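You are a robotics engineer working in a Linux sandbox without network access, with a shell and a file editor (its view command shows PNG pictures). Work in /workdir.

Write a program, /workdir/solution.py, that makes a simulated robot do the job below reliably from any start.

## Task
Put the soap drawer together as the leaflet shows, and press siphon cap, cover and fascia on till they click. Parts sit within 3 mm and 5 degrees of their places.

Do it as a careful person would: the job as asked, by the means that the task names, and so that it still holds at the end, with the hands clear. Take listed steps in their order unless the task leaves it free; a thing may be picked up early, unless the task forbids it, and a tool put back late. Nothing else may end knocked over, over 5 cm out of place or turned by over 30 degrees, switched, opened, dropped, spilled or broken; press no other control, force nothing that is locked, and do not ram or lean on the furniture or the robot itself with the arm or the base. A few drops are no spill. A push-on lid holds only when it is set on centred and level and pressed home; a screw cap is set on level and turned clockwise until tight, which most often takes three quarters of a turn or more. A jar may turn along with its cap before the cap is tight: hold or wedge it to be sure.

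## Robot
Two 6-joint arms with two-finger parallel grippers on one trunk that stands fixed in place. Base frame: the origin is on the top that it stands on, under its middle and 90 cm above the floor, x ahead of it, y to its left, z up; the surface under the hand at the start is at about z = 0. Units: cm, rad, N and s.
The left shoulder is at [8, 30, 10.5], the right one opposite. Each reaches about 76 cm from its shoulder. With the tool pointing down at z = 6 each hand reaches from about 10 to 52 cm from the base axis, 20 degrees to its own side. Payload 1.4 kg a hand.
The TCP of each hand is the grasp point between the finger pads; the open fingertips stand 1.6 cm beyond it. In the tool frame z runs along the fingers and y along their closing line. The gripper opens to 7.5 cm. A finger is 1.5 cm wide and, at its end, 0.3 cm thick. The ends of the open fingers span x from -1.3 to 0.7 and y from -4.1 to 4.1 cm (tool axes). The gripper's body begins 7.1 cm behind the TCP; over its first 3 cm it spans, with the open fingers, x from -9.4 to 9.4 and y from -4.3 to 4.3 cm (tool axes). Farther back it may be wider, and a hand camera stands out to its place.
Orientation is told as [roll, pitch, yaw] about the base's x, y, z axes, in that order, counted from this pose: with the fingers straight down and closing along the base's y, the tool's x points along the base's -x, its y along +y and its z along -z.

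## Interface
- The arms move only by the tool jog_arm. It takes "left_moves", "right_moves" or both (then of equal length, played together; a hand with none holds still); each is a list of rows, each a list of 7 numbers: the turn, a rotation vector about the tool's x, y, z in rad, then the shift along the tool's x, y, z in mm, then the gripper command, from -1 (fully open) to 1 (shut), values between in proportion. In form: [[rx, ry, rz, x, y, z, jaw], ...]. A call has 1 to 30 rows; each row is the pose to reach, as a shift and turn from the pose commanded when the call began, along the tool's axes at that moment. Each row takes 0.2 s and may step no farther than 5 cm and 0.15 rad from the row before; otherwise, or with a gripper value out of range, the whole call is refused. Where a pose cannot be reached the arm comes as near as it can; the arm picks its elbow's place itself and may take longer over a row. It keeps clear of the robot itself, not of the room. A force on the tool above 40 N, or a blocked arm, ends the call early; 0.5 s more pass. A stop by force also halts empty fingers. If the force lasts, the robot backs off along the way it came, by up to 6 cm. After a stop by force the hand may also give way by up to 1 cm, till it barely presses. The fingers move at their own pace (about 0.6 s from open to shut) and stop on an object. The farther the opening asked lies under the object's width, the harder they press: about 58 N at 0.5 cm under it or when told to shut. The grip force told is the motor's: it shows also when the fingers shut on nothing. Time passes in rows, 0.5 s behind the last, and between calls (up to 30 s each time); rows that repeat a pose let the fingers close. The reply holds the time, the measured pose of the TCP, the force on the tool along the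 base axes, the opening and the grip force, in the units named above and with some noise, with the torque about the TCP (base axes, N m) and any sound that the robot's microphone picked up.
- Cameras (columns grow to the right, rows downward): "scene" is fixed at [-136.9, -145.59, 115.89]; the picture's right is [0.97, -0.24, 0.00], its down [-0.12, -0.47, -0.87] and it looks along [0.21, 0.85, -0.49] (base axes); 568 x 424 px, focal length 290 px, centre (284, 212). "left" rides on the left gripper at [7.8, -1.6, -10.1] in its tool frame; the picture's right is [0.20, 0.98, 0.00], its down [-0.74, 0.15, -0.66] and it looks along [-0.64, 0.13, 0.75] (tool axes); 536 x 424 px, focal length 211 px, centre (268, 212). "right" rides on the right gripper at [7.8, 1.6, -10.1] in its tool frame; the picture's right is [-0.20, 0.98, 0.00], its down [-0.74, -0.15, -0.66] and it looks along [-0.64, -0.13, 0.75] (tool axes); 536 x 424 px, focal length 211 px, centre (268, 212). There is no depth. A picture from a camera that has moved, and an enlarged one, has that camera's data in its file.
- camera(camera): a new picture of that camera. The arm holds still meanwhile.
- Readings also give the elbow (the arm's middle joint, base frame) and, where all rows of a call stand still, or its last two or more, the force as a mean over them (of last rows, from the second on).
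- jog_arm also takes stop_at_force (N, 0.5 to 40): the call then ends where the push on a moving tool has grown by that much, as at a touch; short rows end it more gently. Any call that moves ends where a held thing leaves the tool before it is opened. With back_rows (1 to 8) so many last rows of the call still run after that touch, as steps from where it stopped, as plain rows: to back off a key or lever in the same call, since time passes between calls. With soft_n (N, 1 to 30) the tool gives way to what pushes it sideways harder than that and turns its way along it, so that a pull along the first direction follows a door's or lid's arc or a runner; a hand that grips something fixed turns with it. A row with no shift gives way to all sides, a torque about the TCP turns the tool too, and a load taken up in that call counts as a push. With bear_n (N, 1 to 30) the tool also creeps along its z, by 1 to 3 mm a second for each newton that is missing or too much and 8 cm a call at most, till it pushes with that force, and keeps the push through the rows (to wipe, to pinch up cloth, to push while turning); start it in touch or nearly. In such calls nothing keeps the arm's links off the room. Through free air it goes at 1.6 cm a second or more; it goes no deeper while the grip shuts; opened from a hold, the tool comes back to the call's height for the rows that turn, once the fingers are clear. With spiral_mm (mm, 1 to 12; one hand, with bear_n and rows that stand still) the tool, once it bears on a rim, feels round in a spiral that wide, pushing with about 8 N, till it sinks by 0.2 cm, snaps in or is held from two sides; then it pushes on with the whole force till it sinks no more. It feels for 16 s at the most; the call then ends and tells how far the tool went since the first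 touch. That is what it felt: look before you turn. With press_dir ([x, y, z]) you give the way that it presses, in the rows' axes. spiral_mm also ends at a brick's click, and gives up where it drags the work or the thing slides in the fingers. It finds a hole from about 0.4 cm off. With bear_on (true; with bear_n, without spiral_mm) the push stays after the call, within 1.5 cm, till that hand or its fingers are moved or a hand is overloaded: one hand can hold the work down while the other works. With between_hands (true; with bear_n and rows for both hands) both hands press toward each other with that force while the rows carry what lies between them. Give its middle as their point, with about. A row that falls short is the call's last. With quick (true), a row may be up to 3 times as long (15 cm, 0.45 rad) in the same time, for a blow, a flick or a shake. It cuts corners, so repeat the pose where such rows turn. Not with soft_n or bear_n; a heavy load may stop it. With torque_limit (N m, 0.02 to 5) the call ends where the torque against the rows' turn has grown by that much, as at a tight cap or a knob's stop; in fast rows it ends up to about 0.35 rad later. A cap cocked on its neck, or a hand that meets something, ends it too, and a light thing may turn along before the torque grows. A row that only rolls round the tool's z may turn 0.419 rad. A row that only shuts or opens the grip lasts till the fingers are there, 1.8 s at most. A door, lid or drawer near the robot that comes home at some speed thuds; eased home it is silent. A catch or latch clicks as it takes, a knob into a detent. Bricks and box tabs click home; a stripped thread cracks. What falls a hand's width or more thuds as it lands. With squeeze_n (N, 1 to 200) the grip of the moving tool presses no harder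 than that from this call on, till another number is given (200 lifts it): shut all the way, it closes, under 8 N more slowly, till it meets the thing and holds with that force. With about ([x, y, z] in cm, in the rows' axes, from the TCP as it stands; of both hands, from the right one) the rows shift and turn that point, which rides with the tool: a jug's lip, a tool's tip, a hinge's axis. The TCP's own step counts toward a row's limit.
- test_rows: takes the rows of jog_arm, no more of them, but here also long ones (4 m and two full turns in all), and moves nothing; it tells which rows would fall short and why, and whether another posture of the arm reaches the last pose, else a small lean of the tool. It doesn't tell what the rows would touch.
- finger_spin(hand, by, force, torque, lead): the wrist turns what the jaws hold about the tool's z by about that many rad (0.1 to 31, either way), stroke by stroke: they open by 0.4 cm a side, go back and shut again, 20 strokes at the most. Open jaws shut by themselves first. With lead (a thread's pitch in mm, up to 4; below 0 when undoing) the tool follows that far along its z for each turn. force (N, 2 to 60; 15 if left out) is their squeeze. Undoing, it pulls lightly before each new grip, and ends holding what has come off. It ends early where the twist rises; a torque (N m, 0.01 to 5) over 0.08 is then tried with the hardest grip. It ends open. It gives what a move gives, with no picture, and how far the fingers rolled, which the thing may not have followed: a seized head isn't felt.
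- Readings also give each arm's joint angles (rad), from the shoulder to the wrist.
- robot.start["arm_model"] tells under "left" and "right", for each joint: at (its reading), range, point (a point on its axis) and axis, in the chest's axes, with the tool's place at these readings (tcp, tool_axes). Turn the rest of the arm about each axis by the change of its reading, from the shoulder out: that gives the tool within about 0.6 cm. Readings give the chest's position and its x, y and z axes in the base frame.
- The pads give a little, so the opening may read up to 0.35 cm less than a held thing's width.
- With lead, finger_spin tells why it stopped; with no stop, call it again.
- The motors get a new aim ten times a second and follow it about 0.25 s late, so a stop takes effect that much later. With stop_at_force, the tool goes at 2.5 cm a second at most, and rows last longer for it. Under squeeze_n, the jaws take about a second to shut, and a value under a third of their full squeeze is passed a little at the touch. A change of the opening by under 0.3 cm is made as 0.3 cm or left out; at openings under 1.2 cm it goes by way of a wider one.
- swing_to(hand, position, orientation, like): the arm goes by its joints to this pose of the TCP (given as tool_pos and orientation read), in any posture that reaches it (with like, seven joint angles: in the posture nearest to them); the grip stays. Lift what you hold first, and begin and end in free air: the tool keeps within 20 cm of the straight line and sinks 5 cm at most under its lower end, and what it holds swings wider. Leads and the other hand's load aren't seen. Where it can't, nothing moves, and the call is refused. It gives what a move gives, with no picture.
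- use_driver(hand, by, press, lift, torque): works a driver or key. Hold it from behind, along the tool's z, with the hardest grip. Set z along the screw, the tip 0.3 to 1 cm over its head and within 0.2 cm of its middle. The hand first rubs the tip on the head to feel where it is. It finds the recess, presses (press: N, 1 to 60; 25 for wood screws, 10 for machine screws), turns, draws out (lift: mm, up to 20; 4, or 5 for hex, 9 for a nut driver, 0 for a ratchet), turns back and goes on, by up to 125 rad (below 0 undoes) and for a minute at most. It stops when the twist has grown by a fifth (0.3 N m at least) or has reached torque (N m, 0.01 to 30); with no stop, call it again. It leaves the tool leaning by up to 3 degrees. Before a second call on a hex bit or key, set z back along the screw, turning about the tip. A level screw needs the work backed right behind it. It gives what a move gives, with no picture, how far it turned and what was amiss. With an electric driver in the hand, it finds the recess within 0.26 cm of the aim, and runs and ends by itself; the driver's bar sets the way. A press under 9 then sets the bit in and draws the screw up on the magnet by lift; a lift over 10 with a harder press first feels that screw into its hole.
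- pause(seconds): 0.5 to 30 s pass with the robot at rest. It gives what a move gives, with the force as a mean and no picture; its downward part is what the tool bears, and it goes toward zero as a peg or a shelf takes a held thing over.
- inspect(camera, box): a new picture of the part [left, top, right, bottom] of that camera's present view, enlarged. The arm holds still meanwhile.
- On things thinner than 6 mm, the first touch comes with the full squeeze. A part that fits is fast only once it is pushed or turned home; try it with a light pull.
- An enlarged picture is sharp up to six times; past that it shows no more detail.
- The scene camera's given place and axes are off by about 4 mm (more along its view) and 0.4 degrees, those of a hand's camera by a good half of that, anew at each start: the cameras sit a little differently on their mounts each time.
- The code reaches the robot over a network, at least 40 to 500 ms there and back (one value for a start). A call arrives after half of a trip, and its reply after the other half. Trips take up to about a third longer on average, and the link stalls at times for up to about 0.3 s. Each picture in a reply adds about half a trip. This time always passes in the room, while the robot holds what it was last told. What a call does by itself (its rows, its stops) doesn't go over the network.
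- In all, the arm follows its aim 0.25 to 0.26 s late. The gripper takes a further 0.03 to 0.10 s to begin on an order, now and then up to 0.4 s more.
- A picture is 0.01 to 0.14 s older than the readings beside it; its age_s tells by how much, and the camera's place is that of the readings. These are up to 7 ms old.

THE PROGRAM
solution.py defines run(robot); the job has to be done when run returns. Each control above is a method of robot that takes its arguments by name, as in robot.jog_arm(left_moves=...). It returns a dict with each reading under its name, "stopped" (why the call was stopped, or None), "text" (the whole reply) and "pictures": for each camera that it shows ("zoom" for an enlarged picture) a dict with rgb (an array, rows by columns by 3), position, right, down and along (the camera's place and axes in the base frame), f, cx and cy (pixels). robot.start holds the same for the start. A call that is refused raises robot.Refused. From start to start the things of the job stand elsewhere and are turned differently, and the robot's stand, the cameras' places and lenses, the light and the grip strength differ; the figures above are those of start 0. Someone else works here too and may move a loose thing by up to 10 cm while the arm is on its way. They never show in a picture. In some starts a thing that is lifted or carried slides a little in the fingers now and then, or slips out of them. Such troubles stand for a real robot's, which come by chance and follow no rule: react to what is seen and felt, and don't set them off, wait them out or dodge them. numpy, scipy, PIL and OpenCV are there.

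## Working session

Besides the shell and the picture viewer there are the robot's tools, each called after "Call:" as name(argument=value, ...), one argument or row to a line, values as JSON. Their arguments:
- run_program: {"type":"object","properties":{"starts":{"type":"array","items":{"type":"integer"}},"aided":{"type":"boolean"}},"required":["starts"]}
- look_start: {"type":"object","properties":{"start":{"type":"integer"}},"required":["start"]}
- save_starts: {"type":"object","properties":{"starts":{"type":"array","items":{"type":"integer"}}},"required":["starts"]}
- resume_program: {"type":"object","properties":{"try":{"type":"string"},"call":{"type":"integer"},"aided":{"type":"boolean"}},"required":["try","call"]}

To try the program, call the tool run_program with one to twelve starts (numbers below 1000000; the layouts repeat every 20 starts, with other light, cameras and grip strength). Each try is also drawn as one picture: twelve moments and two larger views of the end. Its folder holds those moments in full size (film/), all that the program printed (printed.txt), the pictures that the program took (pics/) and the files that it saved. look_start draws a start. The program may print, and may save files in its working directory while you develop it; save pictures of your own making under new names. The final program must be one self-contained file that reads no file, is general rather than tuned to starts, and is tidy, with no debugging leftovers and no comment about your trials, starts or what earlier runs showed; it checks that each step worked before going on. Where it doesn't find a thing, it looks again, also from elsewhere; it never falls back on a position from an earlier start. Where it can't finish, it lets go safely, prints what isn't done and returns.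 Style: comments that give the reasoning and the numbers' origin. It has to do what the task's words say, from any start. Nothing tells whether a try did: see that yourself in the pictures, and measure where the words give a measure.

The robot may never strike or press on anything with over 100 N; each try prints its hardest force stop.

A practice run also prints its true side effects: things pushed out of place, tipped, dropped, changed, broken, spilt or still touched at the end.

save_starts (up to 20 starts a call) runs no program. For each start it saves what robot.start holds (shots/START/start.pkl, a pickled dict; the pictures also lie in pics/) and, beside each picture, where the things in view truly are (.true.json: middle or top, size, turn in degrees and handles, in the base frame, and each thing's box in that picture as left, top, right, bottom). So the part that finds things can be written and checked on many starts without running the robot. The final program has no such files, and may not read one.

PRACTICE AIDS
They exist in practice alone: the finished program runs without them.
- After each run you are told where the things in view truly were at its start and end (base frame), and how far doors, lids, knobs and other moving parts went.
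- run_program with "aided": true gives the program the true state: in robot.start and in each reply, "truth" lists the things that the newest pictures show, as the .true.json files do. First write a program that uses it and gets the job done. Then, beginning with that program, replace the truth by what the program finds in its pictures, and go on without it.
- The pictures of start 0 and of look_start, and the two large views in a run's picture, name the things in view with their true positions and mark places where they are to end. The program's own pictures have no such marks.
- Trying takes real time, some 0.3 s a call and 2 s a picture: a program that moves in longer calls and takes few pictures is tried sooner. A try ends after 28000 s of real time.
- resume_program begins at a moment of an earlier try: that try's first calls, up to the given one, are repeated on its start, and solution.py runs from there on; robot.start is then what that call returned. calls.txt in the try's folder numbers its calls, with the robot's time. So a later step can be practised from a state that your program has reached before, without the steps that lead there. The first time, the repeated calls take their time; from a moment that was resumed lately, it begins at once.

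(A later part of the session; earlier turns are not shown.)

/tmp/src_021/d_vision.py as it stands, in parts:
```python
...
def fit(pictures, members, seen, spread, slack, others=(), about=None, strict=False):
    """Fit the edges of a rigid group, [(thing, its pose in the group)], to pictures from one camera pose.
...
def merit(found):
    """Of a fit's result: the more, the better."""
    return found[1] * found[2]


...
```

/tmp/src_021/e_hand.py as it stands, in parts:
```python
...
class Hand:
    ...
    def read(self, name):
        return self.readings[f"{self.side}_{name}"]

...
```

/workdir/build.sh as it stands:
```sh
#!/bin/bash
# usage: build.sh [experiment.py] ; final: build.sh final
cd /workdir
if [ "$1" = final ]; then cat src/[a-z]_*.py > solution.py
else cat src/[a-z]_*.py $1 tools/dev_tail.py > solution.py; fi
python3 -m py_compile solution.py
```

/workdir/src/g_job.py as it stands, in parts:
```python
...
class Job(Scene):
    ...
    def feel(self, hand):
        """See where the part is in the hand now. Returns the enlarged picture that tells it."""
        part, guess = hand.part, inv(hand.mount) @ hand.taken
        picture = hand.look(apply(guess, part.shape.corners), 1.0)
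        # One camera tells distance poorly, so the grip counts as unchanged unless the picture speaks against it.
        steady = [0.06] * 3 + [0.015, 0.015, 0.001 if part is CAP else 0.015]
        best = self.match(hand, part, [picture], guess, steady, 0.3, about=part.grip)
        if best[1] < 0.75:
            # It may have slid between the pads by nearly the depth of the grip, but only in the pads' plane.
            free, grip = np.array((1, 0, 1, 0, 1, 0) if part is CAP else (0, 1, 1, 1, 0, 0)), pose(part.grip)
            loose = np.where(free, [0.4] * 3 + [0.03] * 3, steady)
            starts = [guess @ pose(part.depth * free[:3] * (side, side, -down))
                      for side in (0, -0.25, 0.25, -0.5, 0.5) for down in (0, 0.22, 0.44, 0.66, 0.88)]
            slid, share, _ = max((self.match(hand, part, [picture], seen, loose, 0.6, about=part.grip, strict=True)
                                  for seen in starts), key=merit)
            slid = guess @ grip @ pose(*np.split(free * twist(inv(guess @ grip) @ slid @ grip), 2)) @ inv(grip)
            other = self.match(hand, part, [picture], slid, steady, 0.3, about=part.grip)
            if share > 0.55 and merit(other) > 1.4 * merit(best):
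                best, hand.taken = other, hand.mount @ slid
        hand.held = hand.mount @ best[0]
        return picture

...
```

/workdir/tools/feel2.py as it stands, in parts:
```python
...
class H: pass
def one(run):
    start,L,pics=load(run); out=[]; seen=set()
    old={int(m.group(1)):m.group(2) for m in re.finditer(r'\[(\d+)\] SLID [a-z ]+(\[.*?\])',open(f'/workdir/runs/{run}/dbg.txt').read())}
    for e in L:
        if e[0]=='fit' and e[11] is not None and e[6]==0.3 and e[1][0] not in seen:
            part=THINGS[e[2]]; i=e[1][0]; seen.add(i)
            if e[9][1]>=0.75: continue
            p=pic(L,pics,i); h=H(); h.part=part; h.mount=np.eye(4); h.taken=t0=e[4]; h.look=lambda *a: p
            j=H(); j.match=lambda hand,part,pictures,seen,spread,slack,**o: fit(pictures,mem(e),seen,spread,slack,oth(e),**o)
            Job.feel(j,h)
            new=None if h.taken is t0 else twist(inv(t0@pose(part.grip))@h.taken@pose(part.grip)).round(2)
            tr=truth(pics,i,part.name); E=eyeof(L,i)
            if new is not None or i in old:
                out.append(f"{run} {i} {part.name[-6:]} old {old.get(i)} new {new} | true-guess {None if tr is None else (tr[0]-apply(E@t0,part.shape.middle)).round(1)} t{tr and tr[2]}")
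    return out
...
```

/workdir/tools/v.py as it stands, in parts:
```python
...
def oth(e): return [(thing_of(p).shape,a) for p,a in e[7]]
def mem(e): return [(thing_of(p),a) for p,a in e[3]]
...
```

View /workdir/view/a.png

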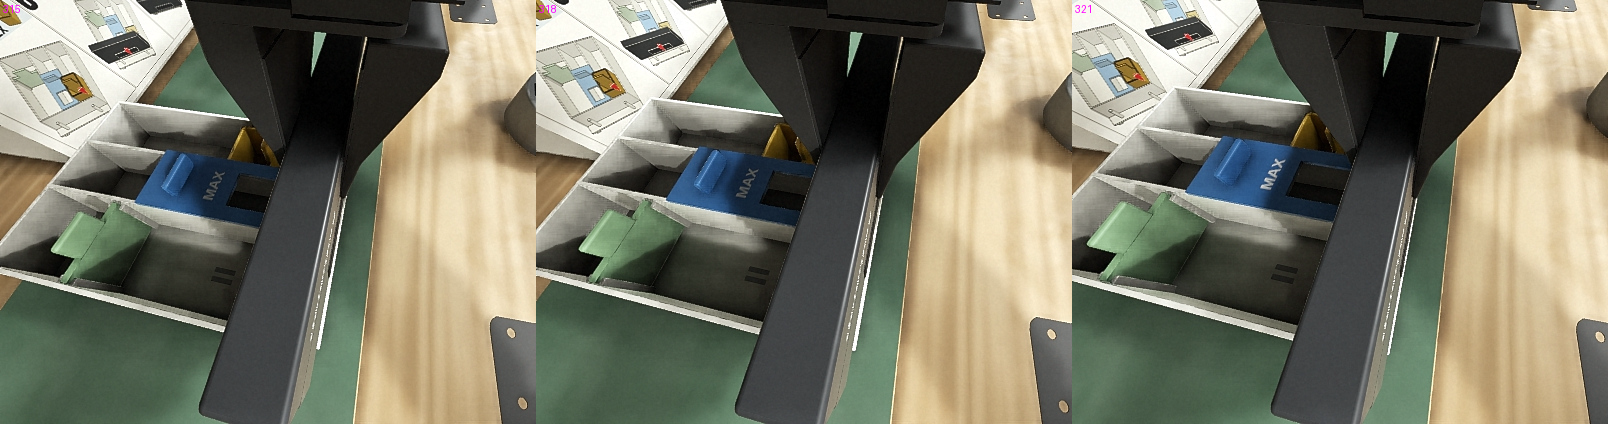

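```bash
cd /workdir && python3 - <<'E'
p='tools/feel2.py'; s=open(p).read()
s=s.replace("j=H(); j.match=lambda hand,part,pictures,seen,spread,slack,**o: fit(pictures,mem(e),seen,spread,slack,oth(e),**o)",
"j=H(); F=[]; j.match=lambda hand,part,pictures,seen,spread,slack,**o: (F.append(fit(pictures,mem(e),seen,spread,slack,oth(e),**o)),F[-1])[1]")
s=s.replace("if new is not None or i in old:","if new is not None and np.linalg.norm(new[:3])>0.3 or len(sys.argv)>2 and i in old and np.linalg.norm(np.array(old[i][1:-1].split(),float)[:3])>0.45:")
s=s.replace("old {old.get(i)} new {new} |","old {old.get(i)} new {new} {F[0][1]:.2f}/{F[0][2]} -> {F[-1][1]:.2f}/{F[-1][2]} |")
open(p,'w').write(s)
E
time python3 tools/feel2.py 017 x
```

```text
017_start12 309 fascia old [ 0.05 0.6 -2.89 0.01 -0. -0. ] new [ 0. 0.59 -2.92 0.01 -0. -0. ] 0.00/55 -> 0.84/122 | true-guess [ 0.8 0.5 -2.8] t1
017_start26 275 insert old [-0.08 0.19 0.5 0. -0.01 0.01] new None 0.85/92 -> 0.85/92 | true-guess [-0.2 -0.6 0.2] t1
017_start26 278 insert old [-0.15 0.41 0.52 0.06 0.02 -0.01] new [-0. -0.2 -0.3 -0.01 -0. -0. ] 0.57/69 -> 0.78/80 | true-guess [-0.1 -0.7 -0.3] t1
017_start7 288 fascia old [-0.07 -0.03 -1.83 0.02 0.01 0. ] new [ 0. -0.13 -1.72 0.01 0. -0. ] 0.09/52 -> 0.73/114 | true-guess [-0.9 -0.3 -2. ] t1
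017_start7 330 fascia old [ 0.01 -0.03 -0.37 0.02 -0.01 0. ] new [-0. -0.03 -0.36 0.02 0. 0. ] 0.69/99 -> 0.89/113 | true-guess [-0.9 -0.3 -0.4] t1
018_start28 263 insert old [-0.09 0.2 0.52 0.01 -0. 0. ] new None 0.86/93 -> 0.86/93 | true-guess [ 0.8 -0.5 0.2] t1
019_start32 253 insert old [-0.04 0.3 0.29 -0.07 -0.01 0. ] new [-0. 0.29 0.29 -0.06 0. -0. ] 0.74/113 -> 0.92/137 | true-guess [0.7 0.2 0.2] t1
019_start38 303 fascia old [ 0.22 -0.04 -0.55 0.03 -0.03 -0. ] new None 0.73/76 -> 0.72/99 | true-guess [ 0.1 -0.2 -0.2] t0
019_start39 210 d gate old [ 0.06 -0.22 -0.45 0.01 0.01 -0.01] new [ 0. -0.15 -0.29 0. -0. 0. ] 0.70/81 -> 0.91/88 | true-guess [ 0.6 -0.6 -0. ] t1
019_start39 292 fascia old [ 0.05 0.05 -0.41 0.04 0.02 0. ] new [ 0. 0.05 -0.41 0.04 -0. -0. ] 0.17/106 -> 0.75/116 | true-guess [ 0.9 -0.4 -0.2] t0
020_start34 262 insert old [-0.02 0.16 0.4 -0.01 0.01 0. ] new [-0. 0.16 0.4 -0.01 0. -0. ] 0.46/122 -> 0.98/143 | true-guess [ 0.1 -0. 0.3] t2
020_start37 210 d gate old [-0.06 0.13 0.25 -0. -0.01 -0. ] new [-0. -0.08 -0.29 0.02 0. 0. ] 0.65/104 -> 0.87/109 | true-guess [ 0.5 -0.2 -0.1] t1
020_start37 317 fascia old [ 0.23 -0.12 0.38 -0.01 -0.03 0. ] new None 0.68/84 -> 0.70/86 | true-guess [ 0.7 -0.1 0.2] t2
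020_start42 311 fascia old [-0.01 0.1 -0.1 0.04 -0. 0. ] new [-0. 0.1 -0.48 0.05 -0. 0. ] 0.46/112 -> 0.73/111 | true-guess [-1.4 0.4 -0.1] t1
020_start44 254 insert old [-0.03 0.17 0.46 -0. -0.01 0. ] new [ 0. 0.16 0.45 -0. 0. 0. ] 0.71/163 -> 0.98/195 | true-guess [-1.4 -0.3 0.1] t1
020_start45 316 fascia old [-0.06 -0.08 -0.9 0.04 0.02 0. ] new [-0. -0.08 -0.9 0.04 0. -0. ] 0.02/78 -> 0.90/111 | true-guess [ 0.7 -0.8 -1.3] t1
020_start46 285 insert old [-0.08 0.18 0.52 0. -0.01 0. ] new None 0.76/84 -> 0.76/84 | true-guess [-0.3 -0.5 0.2] t1
020_start46 318 fascia old None new [-0. 1.57 0.31 0.01 0. 0. ] 0.46/102 -> 0.76/100 | true-guess [-0.2 -0.8 0. ] t1
020_start46 321 fascia old None new [-0. 1.01 0. 0.02 0. 0. ] 0.46/103 -> 0.76/102 | true-guess [-0.3 -0.8 0.1] t1
020_start46 330 fascia old None new [ 0. 1.54 0.29 0.01 0. -0. ] 0.46/103 -> 0.76/100 | true-guess [-0.2 -0.9 0. ] t1
020_start48 274 insert old [-0.13 0.3 0.53 -0.01 -0.01 -0. ] new [ 0. 0.3 0.53 -0.01 -0. -0. ] 0.64/78 -> 0.88/97 | true-guess [ 0.9 -0.1 0.2] t2
022_start55 297 fascia old [ 0.08 0.7 -2.65 -0.01 -0.01 -0.01] new [-0. 0.7 -2.64 -0.01 -0. 0. ] 0.50/61 -> 0.92/116 | true-guess [ 0.2 0.3 -2.5] t8
023_start3 280 insert old [-0.02 0.22 0.5 -0.01 0. 0. ] new None 0.77/172 -> 0.77/172 | true-guess [ 1.4 0.1 -0.3] t0
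023_start3 364 fascia old [ 0.13 0.7 -2.46 -0. -0. 0. ] new [ 0. 0.7 -2.48 -0. 0. -0. ] 0.16/34 -> 0.81/114 | true-guess [ 1.6 0.7 -2.5] t8
023_start9 263 insert old [-0.02 0.31 0.3 -0.02 -0. -0. ] new [-0. 0.31 0.3 -0.02 0. 0. ] 0.70/162 -> 0.93/189 | true-guess [-0.2 -0.1 0.3] t1
024_start9 214 d gate old [ 0.03 0.25 0.6 0.02 0. -0. ] new None 0.74/131 -> 0.88/151 | true-guess [-0.1 -0.1 0.8] t1
024_start9 349 fascia old [ 0.26 1.04 -0.09 -0. -0.05 0. ] new None 0.67/83 -> 0.70/85 | true-guess [-0.1 -0.6 0.1] t1
024_start9 352 fascia old [ 0.01 -1.02 -0.04 0.02 -0. 0. ] new [ 0. -1.02 -0.04 0.02 -0. 0. ] 0.51/107 -> 0.90/116 | true-guess [-0.4 -1.6 0.2] t3
024_start9 440 fascia old [-0.25 0.01 -0.49 0.01 0.02 0. ] new [ 0. 0.14 -1.18 0. -0. 0. ] 0.42/44 -> 0.72/102 | true-guess [-0.6 -0.2 -1.1] t3
real	1m55.870s
user	3m28.874s
sys	0m0.737s
```

```bash
cd /workdir && python3 - <<'E'
p='src/g_job.py'; s=open(p).read()
old='''            if share > 0.55 and merit(other) > 1.4 * merit(best):
'''
new='''            # More points have to be met, too: a shape with one end beyond the picture's border fits by omission.
            if share > 0.55 and merit(other) > 1.4 * merit(best) and other[2] > 1.05 * best[2]:
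'''
assert old in s
open(p,'w').write(s.replace(old,new))
E
./build.sh && sed -n '/def feel/,/return picture/p' src/g_job.py
```

```text
    def feel(self, hand):
        """See where the part is in the hand now. Returns the enlarged picture that tells it."""
        part, guess = hand.part, inv(hand.mount) @ hand.taken
        picture = hand.look(apply(guess, part.shape.corners), 1.0)
        # One camera tells distance poorly, so the grip counts as unchanged unless the picture speaks against it.
        steady = [0.06] * 3 + [0.015, 0.015, 0.001 if part is CAP else 0.015]
        best = self.match(hand, part, [picture], guess, steady, 0.3, about=part.grip)
        if best[1] < 0.75:
            # It may have slid between the pads by nearly the depth of the grip, but only in the pads' plane.
            free, grip = np.array((1, 0, 1, 0, 1, 0) if part is CAP else (0, 1, 1, 1, 0, 0)), pose(part.grip)
            loose = np.where(free, [0.4] * 3 + [0.03] * 3, steady)
            starts = [guess @ pose(part.depth * free[:3] * (side, side, -down))
                      for side in (0, -0.25, 0.25, -0.5, 0.5) for down in (0, 0.22, 0.44, 0.66, 0.88)]
            slid, share, _ = max((self.match(hand, part, [picture], seen, loose, 0.6, about=part.grip, strict=True)
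                                  for seen in starts), key=merit)
            slid = guess @ grip @ pose(*np.split(free * twist(inv(guess @ grip) @ slid @ grip), 2)) @ inv(grip)
            other = self.match(hand, part, [picture], slid, steady, 0.3, about=part.grip)
            # More points have to be met, too: a shape with one end beyond the picture's border fits by omission.
            if share > 0.55 and merit(other) > 1.4 * merit(best) and other[2] > 1.05 * best[2]:
                best, hand.taken = other, hand.mount @ slid
        hand.held = hand.mount @ best[0]
        return picture
```

Call:
run_program(
  starts=[61,62,63,64,65,66,67,68,69,70],
  aided=true,
)

```text
start 61: the program ran to its end; ended at 410 s after 334 calls; force stops 0; side effects: none; picture: runs/025_start61/film.png
truly, at the start (base frame, cm): soap drawer tub middle [31.4, 16.7, 4.1], turned -92.0 degrees; liquid gate middle [28.5, 36.9, 4.3], turned -92.0 degrees; bleach insert middle [32.3, -14.4, 4.2], turned -92.0 degrees; siphon cap middle [38.4, 33.4, 2.9], turned -92.0 degrees; softener cover middle [30.0, -21.8, 2.2], turned -92.0 degrees; drawer fascia middle [35.0, 48.1, 4.6], turned -92.0 degrees; green project board middle [31.6, 16.7, 1.1], turned -92.0 degrees; steamer switch middle [55.0, -30.7, 5.6], turned to -0.0 degrees (shut 0.0, open 50.0); garment steamer middle [52.2, -40.4, 11.8], turned -90.0 degrees; steamer lid middle [55.0, -36.7, 15.5], turned to -0.0 degrees (shut 0.0, open 95.0); iron heat dial middle [62.5, 33.5, 7.9], turned to 0.0 degrees (shut 0.0, open 270.0); leaflet middle [59.0, -7.8, 13.7], turned -90.0 degrees; iron middle [62.5, 35.0, 7.6], turned -90.0 degrees; lint roller middle [27.0, -40.0, 2.6], turned -85.0 degrees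; steam button middle [55.0, -45.2, 15.2], slid to -0.0 (shut 0.0, open 0.3); starch spray bottle middle [48.9, 66.0, 11.6], turned -170.0 degrees
truly, at the end (base frame, cm): soap drawer tub middle [31.2, 16.9, 4.1], turned -92.0 degrees; liquid gate middle [36.6, 21.1, 5.6], turned -92.0 degrees; bleach insert middle [26.1, 12.0, 5.5], turned -92.0 degrees; softener cover middle [28.4, 16.3, 8.0], turned -93.0 degrees; drawer fascia middle [21.2, 17.3, 5.9], turned -92.0 degrees; lint roller middle [27.0, -40.0, 2.6], turned -85.0 degrees; clothes brush middle [31.0, 66.0, 1.8], turned -176.0 degrees; garment steamer middle [52.2, -40.4, 11.8], turned -90.0 degrees; steamer lid middle [55.0, -36.7, 15.5], turned to -0.0 degrees (shut 0.0, open 95.0); steamer switch middle [55.0, -30.7, 5.6], turned to -0.0 degrees (shut 0.0, open 50.0); green project board middle [31.7, 16.7, 1.1], turned -92.0 degrees; kitchen scale middle [33.0, -66.0, 0.9], turned -90.0 degrees; leaflet middle [59.0, -7.8, 13.7], turned -90.0 degrees
truly, parts that move: steamer switch turns from 0 (shut) to 50 (open) degrees: -0 at the start, -0 to -0 on the way, -0 at the end; steamer lid turns from 0 (shut) to 95 (open) degrees: -0 at the start, -0 to -0 on the way, -0 at the end; iron heat dial turns from 0 (shut) to 270 (open) degrees: 0 at the start, 0 to 0 on the way, 0 at the end; steam button slides from 0 (shut) to 3 (open) mm: -0 at the start, -0 to -0 on the way, -0 at the end; stain remover trigger turns from 0 (shut) to 20 (open) degrees: -0 at the start, -0 to -0 on the way, -0 at the end; starch trigger turns from 0 (shut) to 20 (open) degrees: -0 at the start, -0 to -0 on the way, -0 at the end
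[334] The drawer is together; cap, cover and fascia have clicked.
{'slid': 1, 'lower': 5, 'stage': 2}

start 62: the program ran to its end; ended at 383 s after 340 calls; force stops 0; side effects: none; picture: runs/025_start62/film.png
truly, at the start (base frame, cm): soap drawer tub middle [34.3, 16.0, 4.1], turned -90.0 degrees; liquid gate middle [30.5, 36.0, 4.3], turned -90.0 degrees; bleach insert middle [36.5, -15.0, 4.2], turned -90.0 degrees; siphon cap middle [40.5, 33.0, 2.9], turned -90.0 degrees; softener cover middle [34.5, -22.5, 2.2], turned -90.0 degrees; drawer fascia middle [36.5, 47.5, 4.6], turned -90.0 degrees; green project board middle [34.5, 16.0, 1.1], turned -90.0 degrees; steamer switch middle [55.0, -30.7, 5.6], turned to -0.0 degrees (shut 0.0, open 50.0); garment steamer middle [52.2, -40.4, 11.8], turned -90.0 degrees; steamer lid middle [55.0, -36.7, 15.5], turned to -0.0 degrees (shut 0.0, open 95.0); iron heat dial middle [62.5, 33.5, 7.9], turned to 0.0 degrees (shut 0.0, open 270.0); leaflet middle [59.0, -7.8, 13.7], turned -90.0 degrees; iron middle [62.5, 35.0, 7.6], turned -90.0 degrees; lint roller middle [27.0, -40.0, 2.6], turned -85.0 degrees; steam button middle [55.0, -45.2, 15.2], slid to -0.0 (shut 0.0, open 0.3); starch spray bottle middle [48.9, 66.0, 11.6], turned -170.0 degrees
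truly, at the end (base frame, cm): soap drawer tub middle [34.4, 16.0, 4.1], turned -90.0 degrees; liquid gate middle [39.6, 20.5, 5.6], turned -90.0 degrees; bleach insert middle [29.4, 10.9, 5.5], turned -90.0 degrees; softener cover middle [31.6, 15.3, 8.0], turned -90.0 degrees; drawer fascia middle [24.3, 16.0, 5.9], turned -90.0 degrees; lint roller middle [27.0, -40.0, 2.6], turned -85.0 degrees; clothes brush middle [31.0, 66.0, 1.8], turned -176.0 degrees; garment steamer middle [52.2, -40.4, 11.8], turned -90.0 degrees; steamer lid middle [55.0, -36.7, 15.5], turned to -0.0 degrees (shut 0.0, open 95.0); steamer switch middle [55.0, -30.7, 5.6], turned to -0.0 degrees (shut 0.0, open 50.0); green project board middle [34.5, 16.0, 1.1], turned -90.0 degrees; starch spray bottle middle [48.9, 66.0, 11.6], turned -170.0 degrees; kitchen scale middle [33.0, -66.0, 0.9], turned -90.0 degrees; leaflet middle [59.0, -7.8, 13.7], turned -90.0 degrees; iron middle [62.5, 35.0, 7.6], turned -90.0 degrees
truly, parts that move: steamer switch turns from 0 (shut) to 50 (open) degrees: -0 at the start, -0 to -0 on the way, -0 at the end; steamer lid turns from 0 (shut) to 95 (open) degrees: -0 at the start, -0 to -0 on the way, -0 at the end; iron heat dial turns from 0 (shut) to 270 (open) degrees: 0 at the start, 0 to 0 on the way, 0 at the end; steam button slides from 0 (shut) to 3 (open) mm: -0 at the start, -0 to -0 on the way, -0 at the end; stain remover trigger turns from 0 (shut) to 20 (open) degrees: -0 at the start, -0 to -0 on the way, -0 at the end; starch trigger turns from 0 (shut) to 20 (open) degrees: -0 at the start, -0 to -0 on the way, -0 at the end
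[340] The drawer is together; cap, cover and fascia have clicked.
{'slid': 1, 'lower': 5, 'stage': 2}

start 63: the program ran to its end; ended at 452 s after 361 calls; force stops 0; side effects: none; picture: runs/025_start63/film.png
truly, at the start (base frame, cm): soap drawer tub middle [28.5, 16.9, 4.1], turned -90.0 degrees; liquid gate middle [24.6, 36.9, 4.3], turned -90.0 degrees; bleach insert middle [30.8, -14.1, 4.2], turned -90.0 degrees; siphon cap middle [34.7, 34.0, 2.9], turned -90.0 degrees; softener cover middle [28.8, -21.6, 2.2], turned -90.0 degrees; drawer fascia middle [30.6, 48.4, 4.6], turned -90.0 degrees; steamer switch middle [50.0, -30.7, 5.6], turned to -0.0 degrees (shut 0.0, open 50.0); steamer lid middle [50.0, -36.7, 15.5], turned to -0.0 degrees (shut 0.0, open 95.0); garment steamer middle [47.2, -40.4, 11.8], turned -90.0 degrees; leaflet middle [54.0, -7.8, 13.7], turned -90.0 degrees; clothes brush middle [26.0, 66.0, 1.8], turned -176.0 degrees; starch trigger middle [40.4, 65.4, 18.1], turned to -0.0 degrees (shut 0.0, open 20.0); starch spray bottle middle [43.9, 66.0, 11.6], turned -170.0 degrees; lint roller middle [22.0, -40.0, 2.6], turned -85.0 degrees; green project board middle [28.7, 16.9, 1.1], turned -90.0 degrees; garment steamer cord middle [63.1, -43.5, 3.8]
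truly, at the end (base frame, cm): soap drawer tub middle [28.6, 16.9, 4.1], turned -90.0 degrees; liquid gate middle [33.8, 21.3, 5.6], turned -90.0 degrees; bleach insert middle [23.6, 11.9, 5.5], turned -90.0 degrees; softener cover middle [25.8, 16.2, 8.0], turned -90.0 degrees; drawer fascia middle [18.5, 16.9, 5.9], turned -90.0 degrees; lint roller middle [22.0, -40.0, 2.6], turned -85.0 degrees; garment steamer middle [47.2, -40.4, 11.8], turned -90.0 degrees; steamer lid middle [50.0, -36.7, 15.5], turned to -0.0 degrees (shut 0.0, open 95.0); steamer switch middle [50.0, -30.7, 5.6], turned to -0.0 degrees (shut 0.0, open 50.0); starch spray bottle middle [43.9, 66.0, 11.6], turned -170.0 degrees; green project board middle [28.7, 16.9, 1.1], turned -90.0 degrees; iron middle [57.5, 35.0, 7.6], turned -90.0 degrees; leaflet middle [54.0, -7.8, 13.7], turned -90.0 degrees; kitchen scale middle [28.0, -66.0, 0.9], turned -90.0 degrees; stain remover spray bottle middle [59.9, 66.0, 11.6], turned -160.0 degrees
truly, parts that move: steamer switch turns from 0 (shut) to 50 (open) degrees: -0 at the start, -0 to -0 on the way, -0 at the end; steamer lid turns from 0 (shut) to 95 (open) degrees: -0 at the start, -0 to -0 on the way, -0 at the end; starch trigger turns from 0 (shut) to 20 (open) degrees: -0 at the start, -0 to -0 on the way, -0 at the end; stain remover trigger turns from 0 (shut) to 20 (open) degrees: -0 at the start, -0 to -0 on the way, -0 at the end; iron heat dial turns from 0 (shut) to 270 (open) degrees: 0 at the start, 0 to 0 on the way, 0 at the end; steam button slides from 0 (shut) to 3 (open) mm: -0 at the start, -0 to -0 on the way, -0 at the end
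[361] The drawer is together; cap, cover and fascia have clicked.
{'slid': 0, 'lower': 5, 'stage': 2}

start 64: the program ran to its end; ended at 407 s after 334 calls; force stops 0; side effects: none; picture: runs/025_start64/film.png
truly, at the start (base frame, cm): soap drawer tub middle [34.3, 16.0, 4.1], turned -90.0 degrees; liquid gate middle [30.5, 36.0, 4.3], turned -90.0 degrees; bleach insert middle [36.5, -15.0, 4.2], turned -90.0 degrees; siphon cap middle [40.5, 33.0, 2.9], turned -90.0 degrees; softener cover middle [34.5, -22.5, 2.2], turned -90.0 degrees; drawer fascia middle [36.5, 47.5, 4.6], turned -90.0 degrees; green project board middle [34.5, 16.0, 1.1], turned -90.0 degrees; steamer switch middle [55.0, -30.7, 5.6], turned to -0.0 degrees (shut 0.0, open 50.0); garment steamer middle [52.2, -40.4, 11.8], turned -90.0 degrees; steamer lid middle [55.0, -36.7, 15.5], turned to -0.0 degrees (shut 0.0, open 95.0); iron heat dial middle [62.5, 33.5, 7.9], turned to 0.0 degrees (shut 0.0, open 270.0); leaflet middle [59.0, -7.8, 13.7], turned -90.0 degrees; iron middle [62.5, 35.0, 7.6], turned -90.0 degrees; lint roller middle [27.0, -40.0, 2.6], turned -85.0 degrees; steam button middle [55.0, -45.2, 15.2], slid to -0.0 (shut 0.0, open 0.3); garment steamer cord middle [68.1, -43.5, 3.8]
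truly, at the end (base frame, cm): soap drawer tub middle [33.2, 8.9, 4.1], turned -96.0 degrees; liquid gate middle [38.8, 12.8, 5.6], turned -96.0 degrees; bleach insert middle [27.8, 4.4, 5.5], turned -96.0 degrees; softener cover middle [30.3, 8.6, 8.0], turned -97.0 degrees; drawer fascia middle [23.2, 10.1, 5.9], turned -96.0 degrees; lint roller middle [27.0, -40.0, 2.6], turned -85.0 degrees; green project board middle [34.5, 16.0, 1.1], turned -90.0 degrees; garment steamer middle [52.2, -40.4, 11.8], turned -90.0 degrees; steamer lid middle [55.0, -36.7, 15.5], turned to -0.0 degrees (shut 0.0, open 95.0); clothes brush middle [31.0, 66.0, 1.8], turned -176.0 degrees; kitchen scale middle [33.0, -66.0, 0.9], turned -90.0 degrees; leaflet middle [59.0, -7.8, 13.7], turned -90.0 degrees; starch spray bottle middle [48.9, 66.0, 11.6], turned -170.0 degrees; iron middle [62.5, 35.0, 7.6], turned -90.0 degrees
truly, parts that move: steamer switch turns from 0 (shut) to 50 (open) degrees: -0 at the start, -0 to -0 on the way, -0 at the end; steamer lid turns from 0 (shut) to 95 (open) degrees: -0 at the start, -0 to -0 on the way, -0 at the end; iron heat dial turns from 0 (shut) to 270 (open) degrees: 0 at the start, 0 to 0 on the way, 0 at the end; steam button slides from 0 (shut) to 3 (open) mm: -0 at the start, -0 to -0 on the way, -0 at the end; starch trigger turns from 0 (shut) to 20 (open) degrees: -0 at the start, -0 to -0 on the way, -0 at the end
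[334] The drawer is together; cap, cover and fascia have clicked.
{'slid': 0, 'lower': 5, 'stage': 2}

start 65: the program ran to its end; ended at 414 s after 352 calls; force stops 0; side effects: none; picture: runs/025_start65/film.png
truly, at the start (base frame, cm): soap drawer tub middle [33.4, 17.1, 4.1], turned -90.0 degrees; liquid gate middle [29.7, 37.1, 4.3], turned -90.0 degrees; bleach insert middle [35.4, -14.0, 4.2], turned -90.0 degrees; siphon cap middle [39.7, 34.0, 2.9], turned -90.0 degrees; softener cover middle [33.4, -21.4, 2.2], turned -90.0 degrees; drawer fascia middle [35.7, 48.5, 4.6], turned -90.0 degrees; green project board middle [33.6, 17.1, 1.1], turned -90.0 degrees; steamer switch middle [55.0, -30.7, 5.6], turned to -0.0 degrees (shut 0.0, open 50.0); garment steamer middle [52.2, -40.4, 11.8], turned -90.0 degrees; steamer lid middle [55.0, -36.7, 15.5], turned to -0.0 degrees (shut 0.0, open 95.0); iron heat dial middle [62.5, 33.5, 7.9], turned to 0.0 degrees (shut 0.0, open 270.0); leaflet middle [59.0, -7.8, 13.7], turned -90.0 degrees; iron middle [62.5, 35.0, 7.6], turned -90.0 degrees; lint roller middle [27.0, -40.0, 2.6], turned -85.0 degrees; garment steamer cord middle [68.1, -43.5, 3.8]; starch spray bottle middle [48.9, 66.0, 11.6], turned -170.0 degrees
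truly, at the end (base frame, cm): soap drawer tub middle [33.4, 17.1, 4.1], turned -90.0 degrees; liquid gate middle [38.6, 21.4, 5.6], turned -90.0 degrees; bleach insert middle [28.4, 12.0, 5.5], turned -90.0 degrees; softener cover middle [30.6, 16.4, 8.0], turned -90.0 degrees; drawer fascia middle [23.4, 17.1, 5.9], turned -90.0 degrees; lint roller middle [27.0, -40.0, 2.6], turned -85.0 degrees; clothes brush middle [31.0, 66.0, 1.8], turned -176.0 degrees; garment steamer middle [52.2, -40.4, 11.8], turned -90.0 degrees; steamer lid middle [55.0, -36.7, 15.5], turned to -0.0 degrees (shut 0.0, open 95.0); steamer switch middle [55.0, -30.7, 5.6], turned to -0.0 degrees (shut 0.0, open 50.0); green project board middle [33.6, 17.1, 1.1], turned -90.0 degrees; starch spray bottle middle [48.9, 66.0, 11.6], turned -170.0 degrees; leaflet middle [59.0, -7.8, 13.7], turned -90.0 degrees; iron middle [62.5, 35.0, 7.6], turned -90.0 degrees; kitchen scale middle [33.0, -66.0, 0.9], turned -90.0 degrees; stain remover spray bottle middle [64.9, 66.0, 11.6], turned -160.0 degrees
truly, parts that move: steamer switch turns from 0 (shut) to 50 (open) degrees: -0 at the start, -0 to -0 on the way, -0 at the end; steamer lid turns from 0 (shut) to 95 (open) degrees: -0 at the start, -0 to -0 on the way, -0 at the end; iron heat dial turns from 0 (shut) to 270 (open) degrees: 0 at the start, 0 to 0 on the way, 0 at the end; stain remover trigger turns from 0 (shut) to 20 (open) degrees: -0 at the start, -0 to -0 on the way, -0 at the end; steam button slides from 0 (shut) to 3 (open) mm: -0 at the start, -0 to -0 on the way, -0 at the end; starch trigger turns from 0 (shut) to 20 (open) degrees: -0 at the start, -0 to -0 on the way, -0 at the end
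[352] The drawer is together; cap, cover and fascia have clicked.
{'slid': 1, 'lower': 5, 'stage': 2}

start 66: the program ran to its end; ended at 459 s after 348 calls; force stops 0; side effects: none; picture: runs/025_start66/film.png
truly, at the start (base frame, cm): soap drawer tub middle [33.1, 16.5, 4.1], turned -91.0 degrees; liquid gate middle [29.8, 36.6, 4.3], turned -91.0 degrees; bleach insert middle [34.5, -14.5, 4.2], turned -91.0 degrees; siphon cap middle [39.7, 33.4, 2.9], turned -91.0 degrees; softener cover middle [32.3, -22.0, 2.2], turned -91.0 degrees; drawer fascia middle [36.0, 48.0, 4.6], turned -91.0 degrees; green project board middle [33.3, 16.5, 1.1], turned -91.0 degrees; steamer switch middle [55.0, -30.7, 5.6], turned to -0.0 degrees (shut 0.0, open 50.0); garment steamer middle [52.2, -40.4, 11.8], turned -90.0 degrees; steamer lid middle [55.0, -36.7, 15.5], turned to -0.0 degrees (shut 0.0, open 95.0); iron heat dial middle [62.5, 33.5, 7.9], turned to 0.0 degrees (shut 0.0, open 270.0); leaflet middle [59.0, -7.8, 13.7], turned -90.0 degrees; iron middle [62.5, 35.0, 7.6], turned -90.0 degrees; lint roller middle [27.0, -40.0, 2.6], turned -85.0 degrees; steam button middle [55.0, -45.2, 15.2], slid to -0.0 (shut 0.0, open 0.3); garment steamer cord middle [68.1, -43.5, 3.8]
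truly, at the end (base frame, cm): soap drawer tub middle [33.1, 16.5, 4.1], turned -91.0 degrees; liquid gate middle [38.4, 20.8, 5.6], turned -91.0 degrees; bleach insert middle [28.0, 11.6, 5.5], turned -91.0 degrees; softener cover middle [30.3, 15.9, 8.0], turned -91.0 degrees; drawer fascia middle [23.1, 16.8, 5.9], turned -91.0 degrees; lint roller middle [27.0, -40.0, 2.6], turned -85.0 degrees; clothes brush middle [31.0, 66.0, 1.8], turned -176.0 degrees; garment steamer middle [52.2, -40.4, 11.8], turned -90.0 degrees; steamer lid middle [55.0, -36.7, 15.5], turned to -0.0 degrees (shut 0.0, open 95.0); steamer switch middle [55.0, -30.7, 5.6], turned to -0.0 degrees (shut 0.0, open 50.0); green project board middle [33.3, 16.5, 1.1], turned -91.0 degrees; leaflet middle [59.0, -7.8, 13.7], turned -90.0 degrees; iron middle [62.5, 35.0, 7.6], turned -90.0 degrees; kitchen scale middle [33.0, -66.0, 0.9], turned -90.0 degrees; garment steamer cord middle [68.1, -43.5, 3.8]
truly, parts that move: steamer switch turns from 0 (shut) to 50 (open) degrees: -0 at the start, -0 to -0 on the way, -0 at the end; steamer lid turns from 0 (shut) to 95 (open) degrees: -0 at the start, -0 to -0 on the way, -0 at the end; iron heat dial turns from 0 (shut) to 270 (open) degrees: 0 at the start, 0 to 0 on the way, 0 at the end; steam button slides from 0 (shut) to 3 (open) mm: -0 at the start, -0 to -0 on the way, -0 at the end; stain remover trigger turns from 0 (shut) to 20 (open) degrees: -0 at the start, -0 to -0 on the way, -0 at the end; starch trigger turns from 0 (shut) to 20 (open) degrees: -0 at the start, -0 to -0 on the way, -0 at the end
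[348] The drawer is together; cap, cover and fascia have clicked.
{'slid': 1, 'lower': 5, 'stage': 2}

start 67: the program ran to its end; ended at 390 s after 340 calls; force stops 0; side effects: none; picture: runs/025_start67/film.png
truly, at the start (base frame, cm): soap drawer tub middle [34.3, 16.0, 4.1], turned -90.0 degrees; liquid gate middle [30.5, 36.0, 4.3], turned -90.0 degrees; bleach insert middle [36.5, -15.0, 4.2], turned -90.0 degrees; siphon cap middle [40.5, 33.0, 2.9], turned -90.0 degrees; softener cover middle [34.5, -22.5, 2.2], turned -90.0 degrees; drawer fascia middle [36.5, 47.5, 4.6], turned -90.0 degrees; green project board middle [34.5, 16.0, 1.1], turned -90.0 degrees; steamer switch middle [55.0, -30.7, 5.6], turned to -0.0 degrees (shut 0.0, open 50.0); garment steamer middle [52.2, -40.4, 11.8], turned -90.0 degrees; steamer lid middle [55.0, -36.7, 15.5], turned to -0.0 degrees (shut 0.0, open 95.0); iron heat dial middle [62.5, 33.5, 7.9], turned to 0.0 degrees (shut 0.0, open 270.0); leaflet middle [59.0, -7.8, 13.7], turned -90.0 degrees; iron middle [62.5, 35.0, 7.6], turned -90.0 degrees; lint roller middle [27.0, -40.0, 2.6], turned -85.0 degrees; steam button middle [55.0, -45.2, 15.2], slid to -0.0 (shut 0.0, open 0.3); garment steamer cord middle [68.1, -43.5, 3.8]
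truly, at the end (base frame, cm): soap drawer tub middle [34.4, 16.0, 4.1], turned -90.0 degrees; liquid gate middle [39.6, 20.4, 5.6], turned -90.0 degrees; bleach insert middle [29.4, 10.9, 5.5], turned -90.0 degrees; softener cover middle [31.6, 15.3, 8.0], turned -90.0 degrees; drawer fascia middle [24.3, 16.0, 5.9], turned -90.0 degrees; lint roller middle [27.0, -40.0, 2.6], turned -85.0 degrees; clothes brush middle [31.0, 66.0, 1.8], turned -176.0 degrees; garment steamer middle [52.2, -40.4, 11.8], turned -90.0 degrees; steamer lid middle [55.0, -36.7, 15.5], turned to -0.0 degrees (shut 0.0, open 95.0); steamer switch middle [55.0, -30.7, 5.6], turned to -0.0 degrees (shut 0.0, open 50.0); green project board middle [34.5, 16.0, 1.1], turned -90.0 degrees; starch spray bottle middle [48.9, 66.0, 11.6], turned -170.0 degrees; kitchen scale middle [33.0, -66.0, 0.9], turned -90.0 degrees; leaflet middle [59.0, -7.8, 13.7], turned -90.0 degrees; iron middle [62.5, 35.0, 7.6], turned -90.0 degrees
truly, parts that move: steamer switch turns from 0 (shut) to 50 (open) degrees: -0 at the start, -0 to -0 on the way, -0 at the end; steamer lid turns from 0 (shut) to 95 (open) degrees: -0 at the start, -0 to -0 on the way, -0 at the end; iron heat dial turns from 0 (shut) to 270 (open) degrees: 0 at the start, 0 to 0 on the way, 0 at the end; steam button slides from 0 (shut) to 3 (open) mm: -0 at the start, -0 to -0 on the way, -0 at the end; stain remover trigger turns from 0 (shut) to 20 (open) degrees: -0 at the start, -0 to -0 on the way, -0 at the end; starch trigger turns from 0 (shut) to 20 (open) degrees: -0 at the start, -0 to -0 on the way, -0 at the end
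[340] The drawer is together; cap, cover and fascia have clicked.
{'slid': 0, 'lower': 5, 'stage': 2}

start 68: the program ran to its end; ended at 411 s after 326 calls; force stops 0; side effects: none; picture: runs/025_start68/film.png
truly, at the start (base frame, cm): soap drawer tub middle [33.3, 16.9, 4.1], turned -90.0 degrees; liquid gate middle [29.6, 36.9, 4.3], turned -90.0 degrees; bleach insert middle [35.2, -14.1, 4.2], turned -90.0 degrees; siphon cap middle [39.6, 33.8, 2.9], turned -90.0 degrees; softener cover middle [33.2, -21.6, 2.2], turned -90.0 degrees; drawer fascia middle [35.7, 48.3, 4.6], turned -90.0 degrees; green project board middle [33.5, 16.9, 1.1], turned -90.0 degrees; steamer switch middle [55.0, -30.7, 5.6], turned to -0.0 degrees (shut 0.0, open 50.0); garment steamer middle [52.2, -40.4, 11.8], turned -90.0 degrees; steamer lid middle [55.0, -36.7, 15.5], turned to -0.0 degrees (shut 0.0, open 95.0); iron heat dial middle [62.5, 33.5, 7.9], turned to 0.0 degrees (shut 0.0, open 270.0); leaflet middle [59.0, -7.8, 13.7], turned -90.0 degrees; iron middle [62.5, 35.0, 7.6], turned -90.0 degrees; lint roller middle [27.0, -40.0, 2.6], turned -85.0 degrees; steam button middle [55.0, -45.2, 15.2], slid to -0.0 (shut 0.0, open 0.3); starch spray bottle middle [48.9, 66.0, 11.6], turned -170.0 degrees
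truly, at the end (base frame, cm): soap drawer tub middle [33.2, 16.9, 4.1], turned -90.0 degrees; liquid gate middle [38.4, 21.3, 5.6], turned -90.0 degrees; bleach insert middle [28.3, 11.9, 5.5], turned -90.0 degrees; softener cover middle [30.4, 16.2, 8.0], turned -91.0 degrees; drawer fascia middle [23.2, 17.0, 5.9], turned -91.0 degrees; lint roller middle [27.0, -40.0, 2.6], turned -85.0 degrees; clothes brush middle [31.0, 66.0, 1.8], turned -176.0 degrees; garment steamer middle [52.2, -40.4, 11.8], turned -90.0 degrees; steamer lid middle [55.0, -36.7, 15.5], turned to -0.0 degrees (shut 0.0, open 95.0); steamer switch middle [55.0, -30.7, 5.6], turned to -0.0 degrees (shut 0.0, open 50.0); green project board middle [33.5, 16.9, 1.1], turned -90.0 degrees; leaflet middle [59.0, -7.8, 13.7], turned -90.0 degrees; iron middle [62.5, 35.0, 7.6], turned -90.0 degrees; kitchen scale middle [33.0, -66.0, 0.9], turned -90.0 degrees
truly, parts that move: steamer switch turns from 0 (shut) to 50 (open) degrees: -0 at the start, -0 to -0 on the way, -0 at the end; steamer lid turns from 0 (shut) to 95 (open) degrees: -0 at the start, -0 to -0 on the way, -0 at the end; iron heat dial turns from 0 (shut) to 270 (open) degrees: 0 at the start, 0 to 0 on the way, 0 at the end; steam button slides from 0 (shut) to 3 (open) mm: -0 at the start, -0 to -0 on the way, -0 at the end; starch trigger turns from 0 (shut) to 20 (open) degrees: -0 at the start, -0 to -0 on the way, -0 at the end; stain remover trigger turns from 0 (shut) to 20 (open) degrees: -0 at the start, -0 to -0 on the way, -0 at the end
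[213] Mishap: the bleach insert is not where it was.
[326] The drawer is together; cap, cover and fascia have clicked.
{'slid': 3, 'lower': 5, 'stage': 1}

start 69: the program ran to its end; ended at 397 s after 362 calls; force stops 0; side effects: none; picture: runs/025_start69/film.png
truly, at the start (base frame, cm): soap drawer tub middle [32.5, 17.0, 4.1], turned -89.0 degrees; liquid gate middle [28.4, 36.9, 4.3], turned -89.0 degrees; bleach insert middle [35.3, -13.9, 4.2], turned -89.0 degrees; siphon cap middle [38.4, 34.1, 2.9], turned -89.0 degrees; softener cover middle [33.4, -21.5, 2.2], turned -89.0 degrees; drawer fascia middle [34.2, 48.5, 4.6], turned -89.0 degrees; green project board middle [32.7, 17.0, 1.1], turned -89.0 degrees; steamer switch middle [55.0, -30.7, 5.6], turned to -0.0 degrees (shut 0.0, open 50.0); garment steamer middle [52.2, -40.4, 11.8], turned -90.0 degrees; steamer lid middle [55.0, -36.7, 15.5], turned to -0.0 degrees (shut 0.0, open 95.0); iron heat dial middle [62.5, 33.5, 7.9], turned to 0.0 degrees (shut 0.0, open 270.0); leaflet middle [59.0, -7.8, 13.7], turned -90.0 degrees; iron middle [62.5, 35.0, 7.6], turned -90.0 degrees; lint roller middle [27.0, -40.0, 2.6], turned -85.0 degrees; steam button middle [55.0, -45.2, 15.2], slid to -0.0 (shut 0.0, open 0.3); garment steamer cord middle [68.1, -43.5, 3.8]
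truly, at the end (base frame, cm): soap drawer tub middle [32.6, 17.0, 4.1], turned -89.0 degrees; liquid gate middle [37.8, 21.5, 5.6], turned -89.0 degrees; bleach insert middle [27.8, 11.9, 5.5], turned -89.0 degrees; softener cover middle [29.8, 16.3, 8.0], turned -89.0 degrees; drawer fascia middle [22.6, 16.9, 5.9], turned -89.0 degrees; lint roller middle [27.0, -40.0, 2.6], turned -85.0 degrees; clothes brush middle [31.0, 66.0, 1.8], turned -176.0 degrees; garment steamer middle [52.2, -40.4, 11.8], turned -90.0 degrees; steamer lid middle [55.0, -36.7, 15.5], turned to -0.0 degrees (shut 0.0, open 95.0); green project board middle [32.7, 17.0, 1.1], turned -89.0 degrees; steamer switch middle [55.0, -30.7, 5.6], turned to -0.0 degrees (shut 0.0, open 50.0); kitchen scale middle [33.0, -66.0, 0.9], turned -90.0 degrees; iron middle [62.5, 35.0, 7.6], turned -90.0 degrees; leaflet middle [59.0, -7.8, 13.7], turned -90.0 degrees
truly, parts that move: steamer switch turns from 0 (shut) to 50 (open) degrees: -0 at the start, -0 to -0 on the way, -0 at the end; steamer lid turns from 0 (shut) to 95 (open) degrees: -0 at the start, -0 to -0 on the way, -0 at the end; iron heat dial turns from 0 (shut) to 270 (open) degrees: 0 at the start, 0 to 0 on the way, 0 at the end; steam button slides from 0 (shut) to 3 (open) mm: -0 at the start, -0 to -0 on the way, -0 at the end; stain remover trigger turns from 0 (shut) to 20 (open) degrees: -0 at the start, -0 to -0 on the way, -0 at the end; starch trigger turns from 0 (shut) to 20 (open) degrees: -0 at the start, -0 to -0 on the way, -0 at the end
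[114] Mishap: the softener cover is not where it was.
[362] The drawer is together; cap, cover and fascia have clicked.
{'slid': 2, 'lower': 5, 'stage': 2}

start 70: the program ran to its end; ended at 408 s after 350 calls; force stops 0; side effects: none; picture: runs/025_start70/film.png
truly, at the start (base frame, cm): soap drawer tub middle [34.3, 16.0, 4.1], turned -90.0 degrees; liquid gate middle [30.5, 36.0, 4.3], turned -90.0 degrees; bleach insert middle [36.5, -15.0, 4.2], turned -90.0 degrees; siphon cap middle [40.5, 33.0, 2.9], turned -90.0 degrees; softener cover middle [34.5, -22.5, 2.2], turned -90.0 degrees; drawer fascia middle [36.5, 47.5, 4.6], turned -90.0 degrees; green project board middle [34.5, 16.0, 1.1], turned -90.0 degrees; steamer switch middle [55.0, -30.7, 5.6], turned to -0.0 degrees (shut 0.0, open 50.0); garment steamer middle [52.2, -40.4, 11.8], turned -90.0 degrees; steamer lid middle [55.0, -36.7, 15.5], turned to -0.0 degrees (shut 0.0, open 95.0); iron heat dial middle [62.5, 33.5, 7.9], turned to 0.0 degrees (shut 0.0, open 270.0); leaflet middle [59.0, -7.8, 13.7], turned -90.0 degrees; iron middle [62.5, 35.0, 7.6], turned -90.0 degrees; lint roller middle [27.0, -40.0, 2.6], turned -85.0 degrees; steam button middle [55.0, -45.2, 15.2], slid to -0.0 (shut 0.0, open 0.3); garment steamer cord middle [68.1, -43.5, 3.8]
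truly, at the end (base frame, cm): soap drawer tub middle [34.3, 16.0, 4.1], turned -90.0 degrees; liquid gate middle [39.5, 20.4, 5.6], turned -90.0 degrees; bleach insert middle [29.4, 11.0, 5.5], turned -90.0 degrees; softener cover middle [31.5, 15.3, 8.0], turned -90.0 degrees; drawer fascia middle [24.3, 16.0, 5.9], turned -90.0 degrees; lint roller middle [27.0, -40.0, 2.6], turned -85.0 degrees; clothes brush middle [31.0, 66.0, 1.8], turned -176.0 degrees; garment steamer middle [52.2, -40.4, 11.8], turned -90.0 degrees; steamer lid middle [55.0, -36.7, 15.5], turned to -0.0 degrees (shut 0.0, open 95.0); steamer switch middle [55.0, -30.7, 5.6], turned to -0.0 degrees (shut 0.0, open 50.0); green project board middle [34.5, 16.0, 1.1], turned -90.0 degrees; leaflet middle [59.0, -7.8, 13.7], turned -90.0 degrees; iron middle [62.5, 35.0, 7.6], turned -90.0 degrees; kitchen scale middle [33.0, -66.0, 0.9], turned -90.0 degrees
truly, parts that move: steamer switch turns from 0 (shut) to 50 (open) degrees: -0 at the start, -0 to -0 on the way, -0 at the end; steamer lid turns from 0 (shut) to 95 (open) degrees: -0 at the start, -0 to -0 on the way, -0 at the end; iron heat dial turns from 0 (shut) to 270 (open) degrees: 0 at the start, 0 to 0 on the way, 0 at the end; steam button slides from 0 (shut) to 3 (open) mm: -0 at the start, -0 to -0 on the way, -0 at the end; stain remover trigger turns from 0 (shut) to 20 (open) degrees: -0 at the start, -0 to -0 on the way, -0 at the end; starch trigger turns from 0 (shut) to 20 (open) degrees: -0 at the start, -0 to -0 on the way, -0 at the end
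[350] The drawer is together; cap, cover and fascia have clicked.
{'slid': 0, 'lower': 5, 'stage': 2}
```

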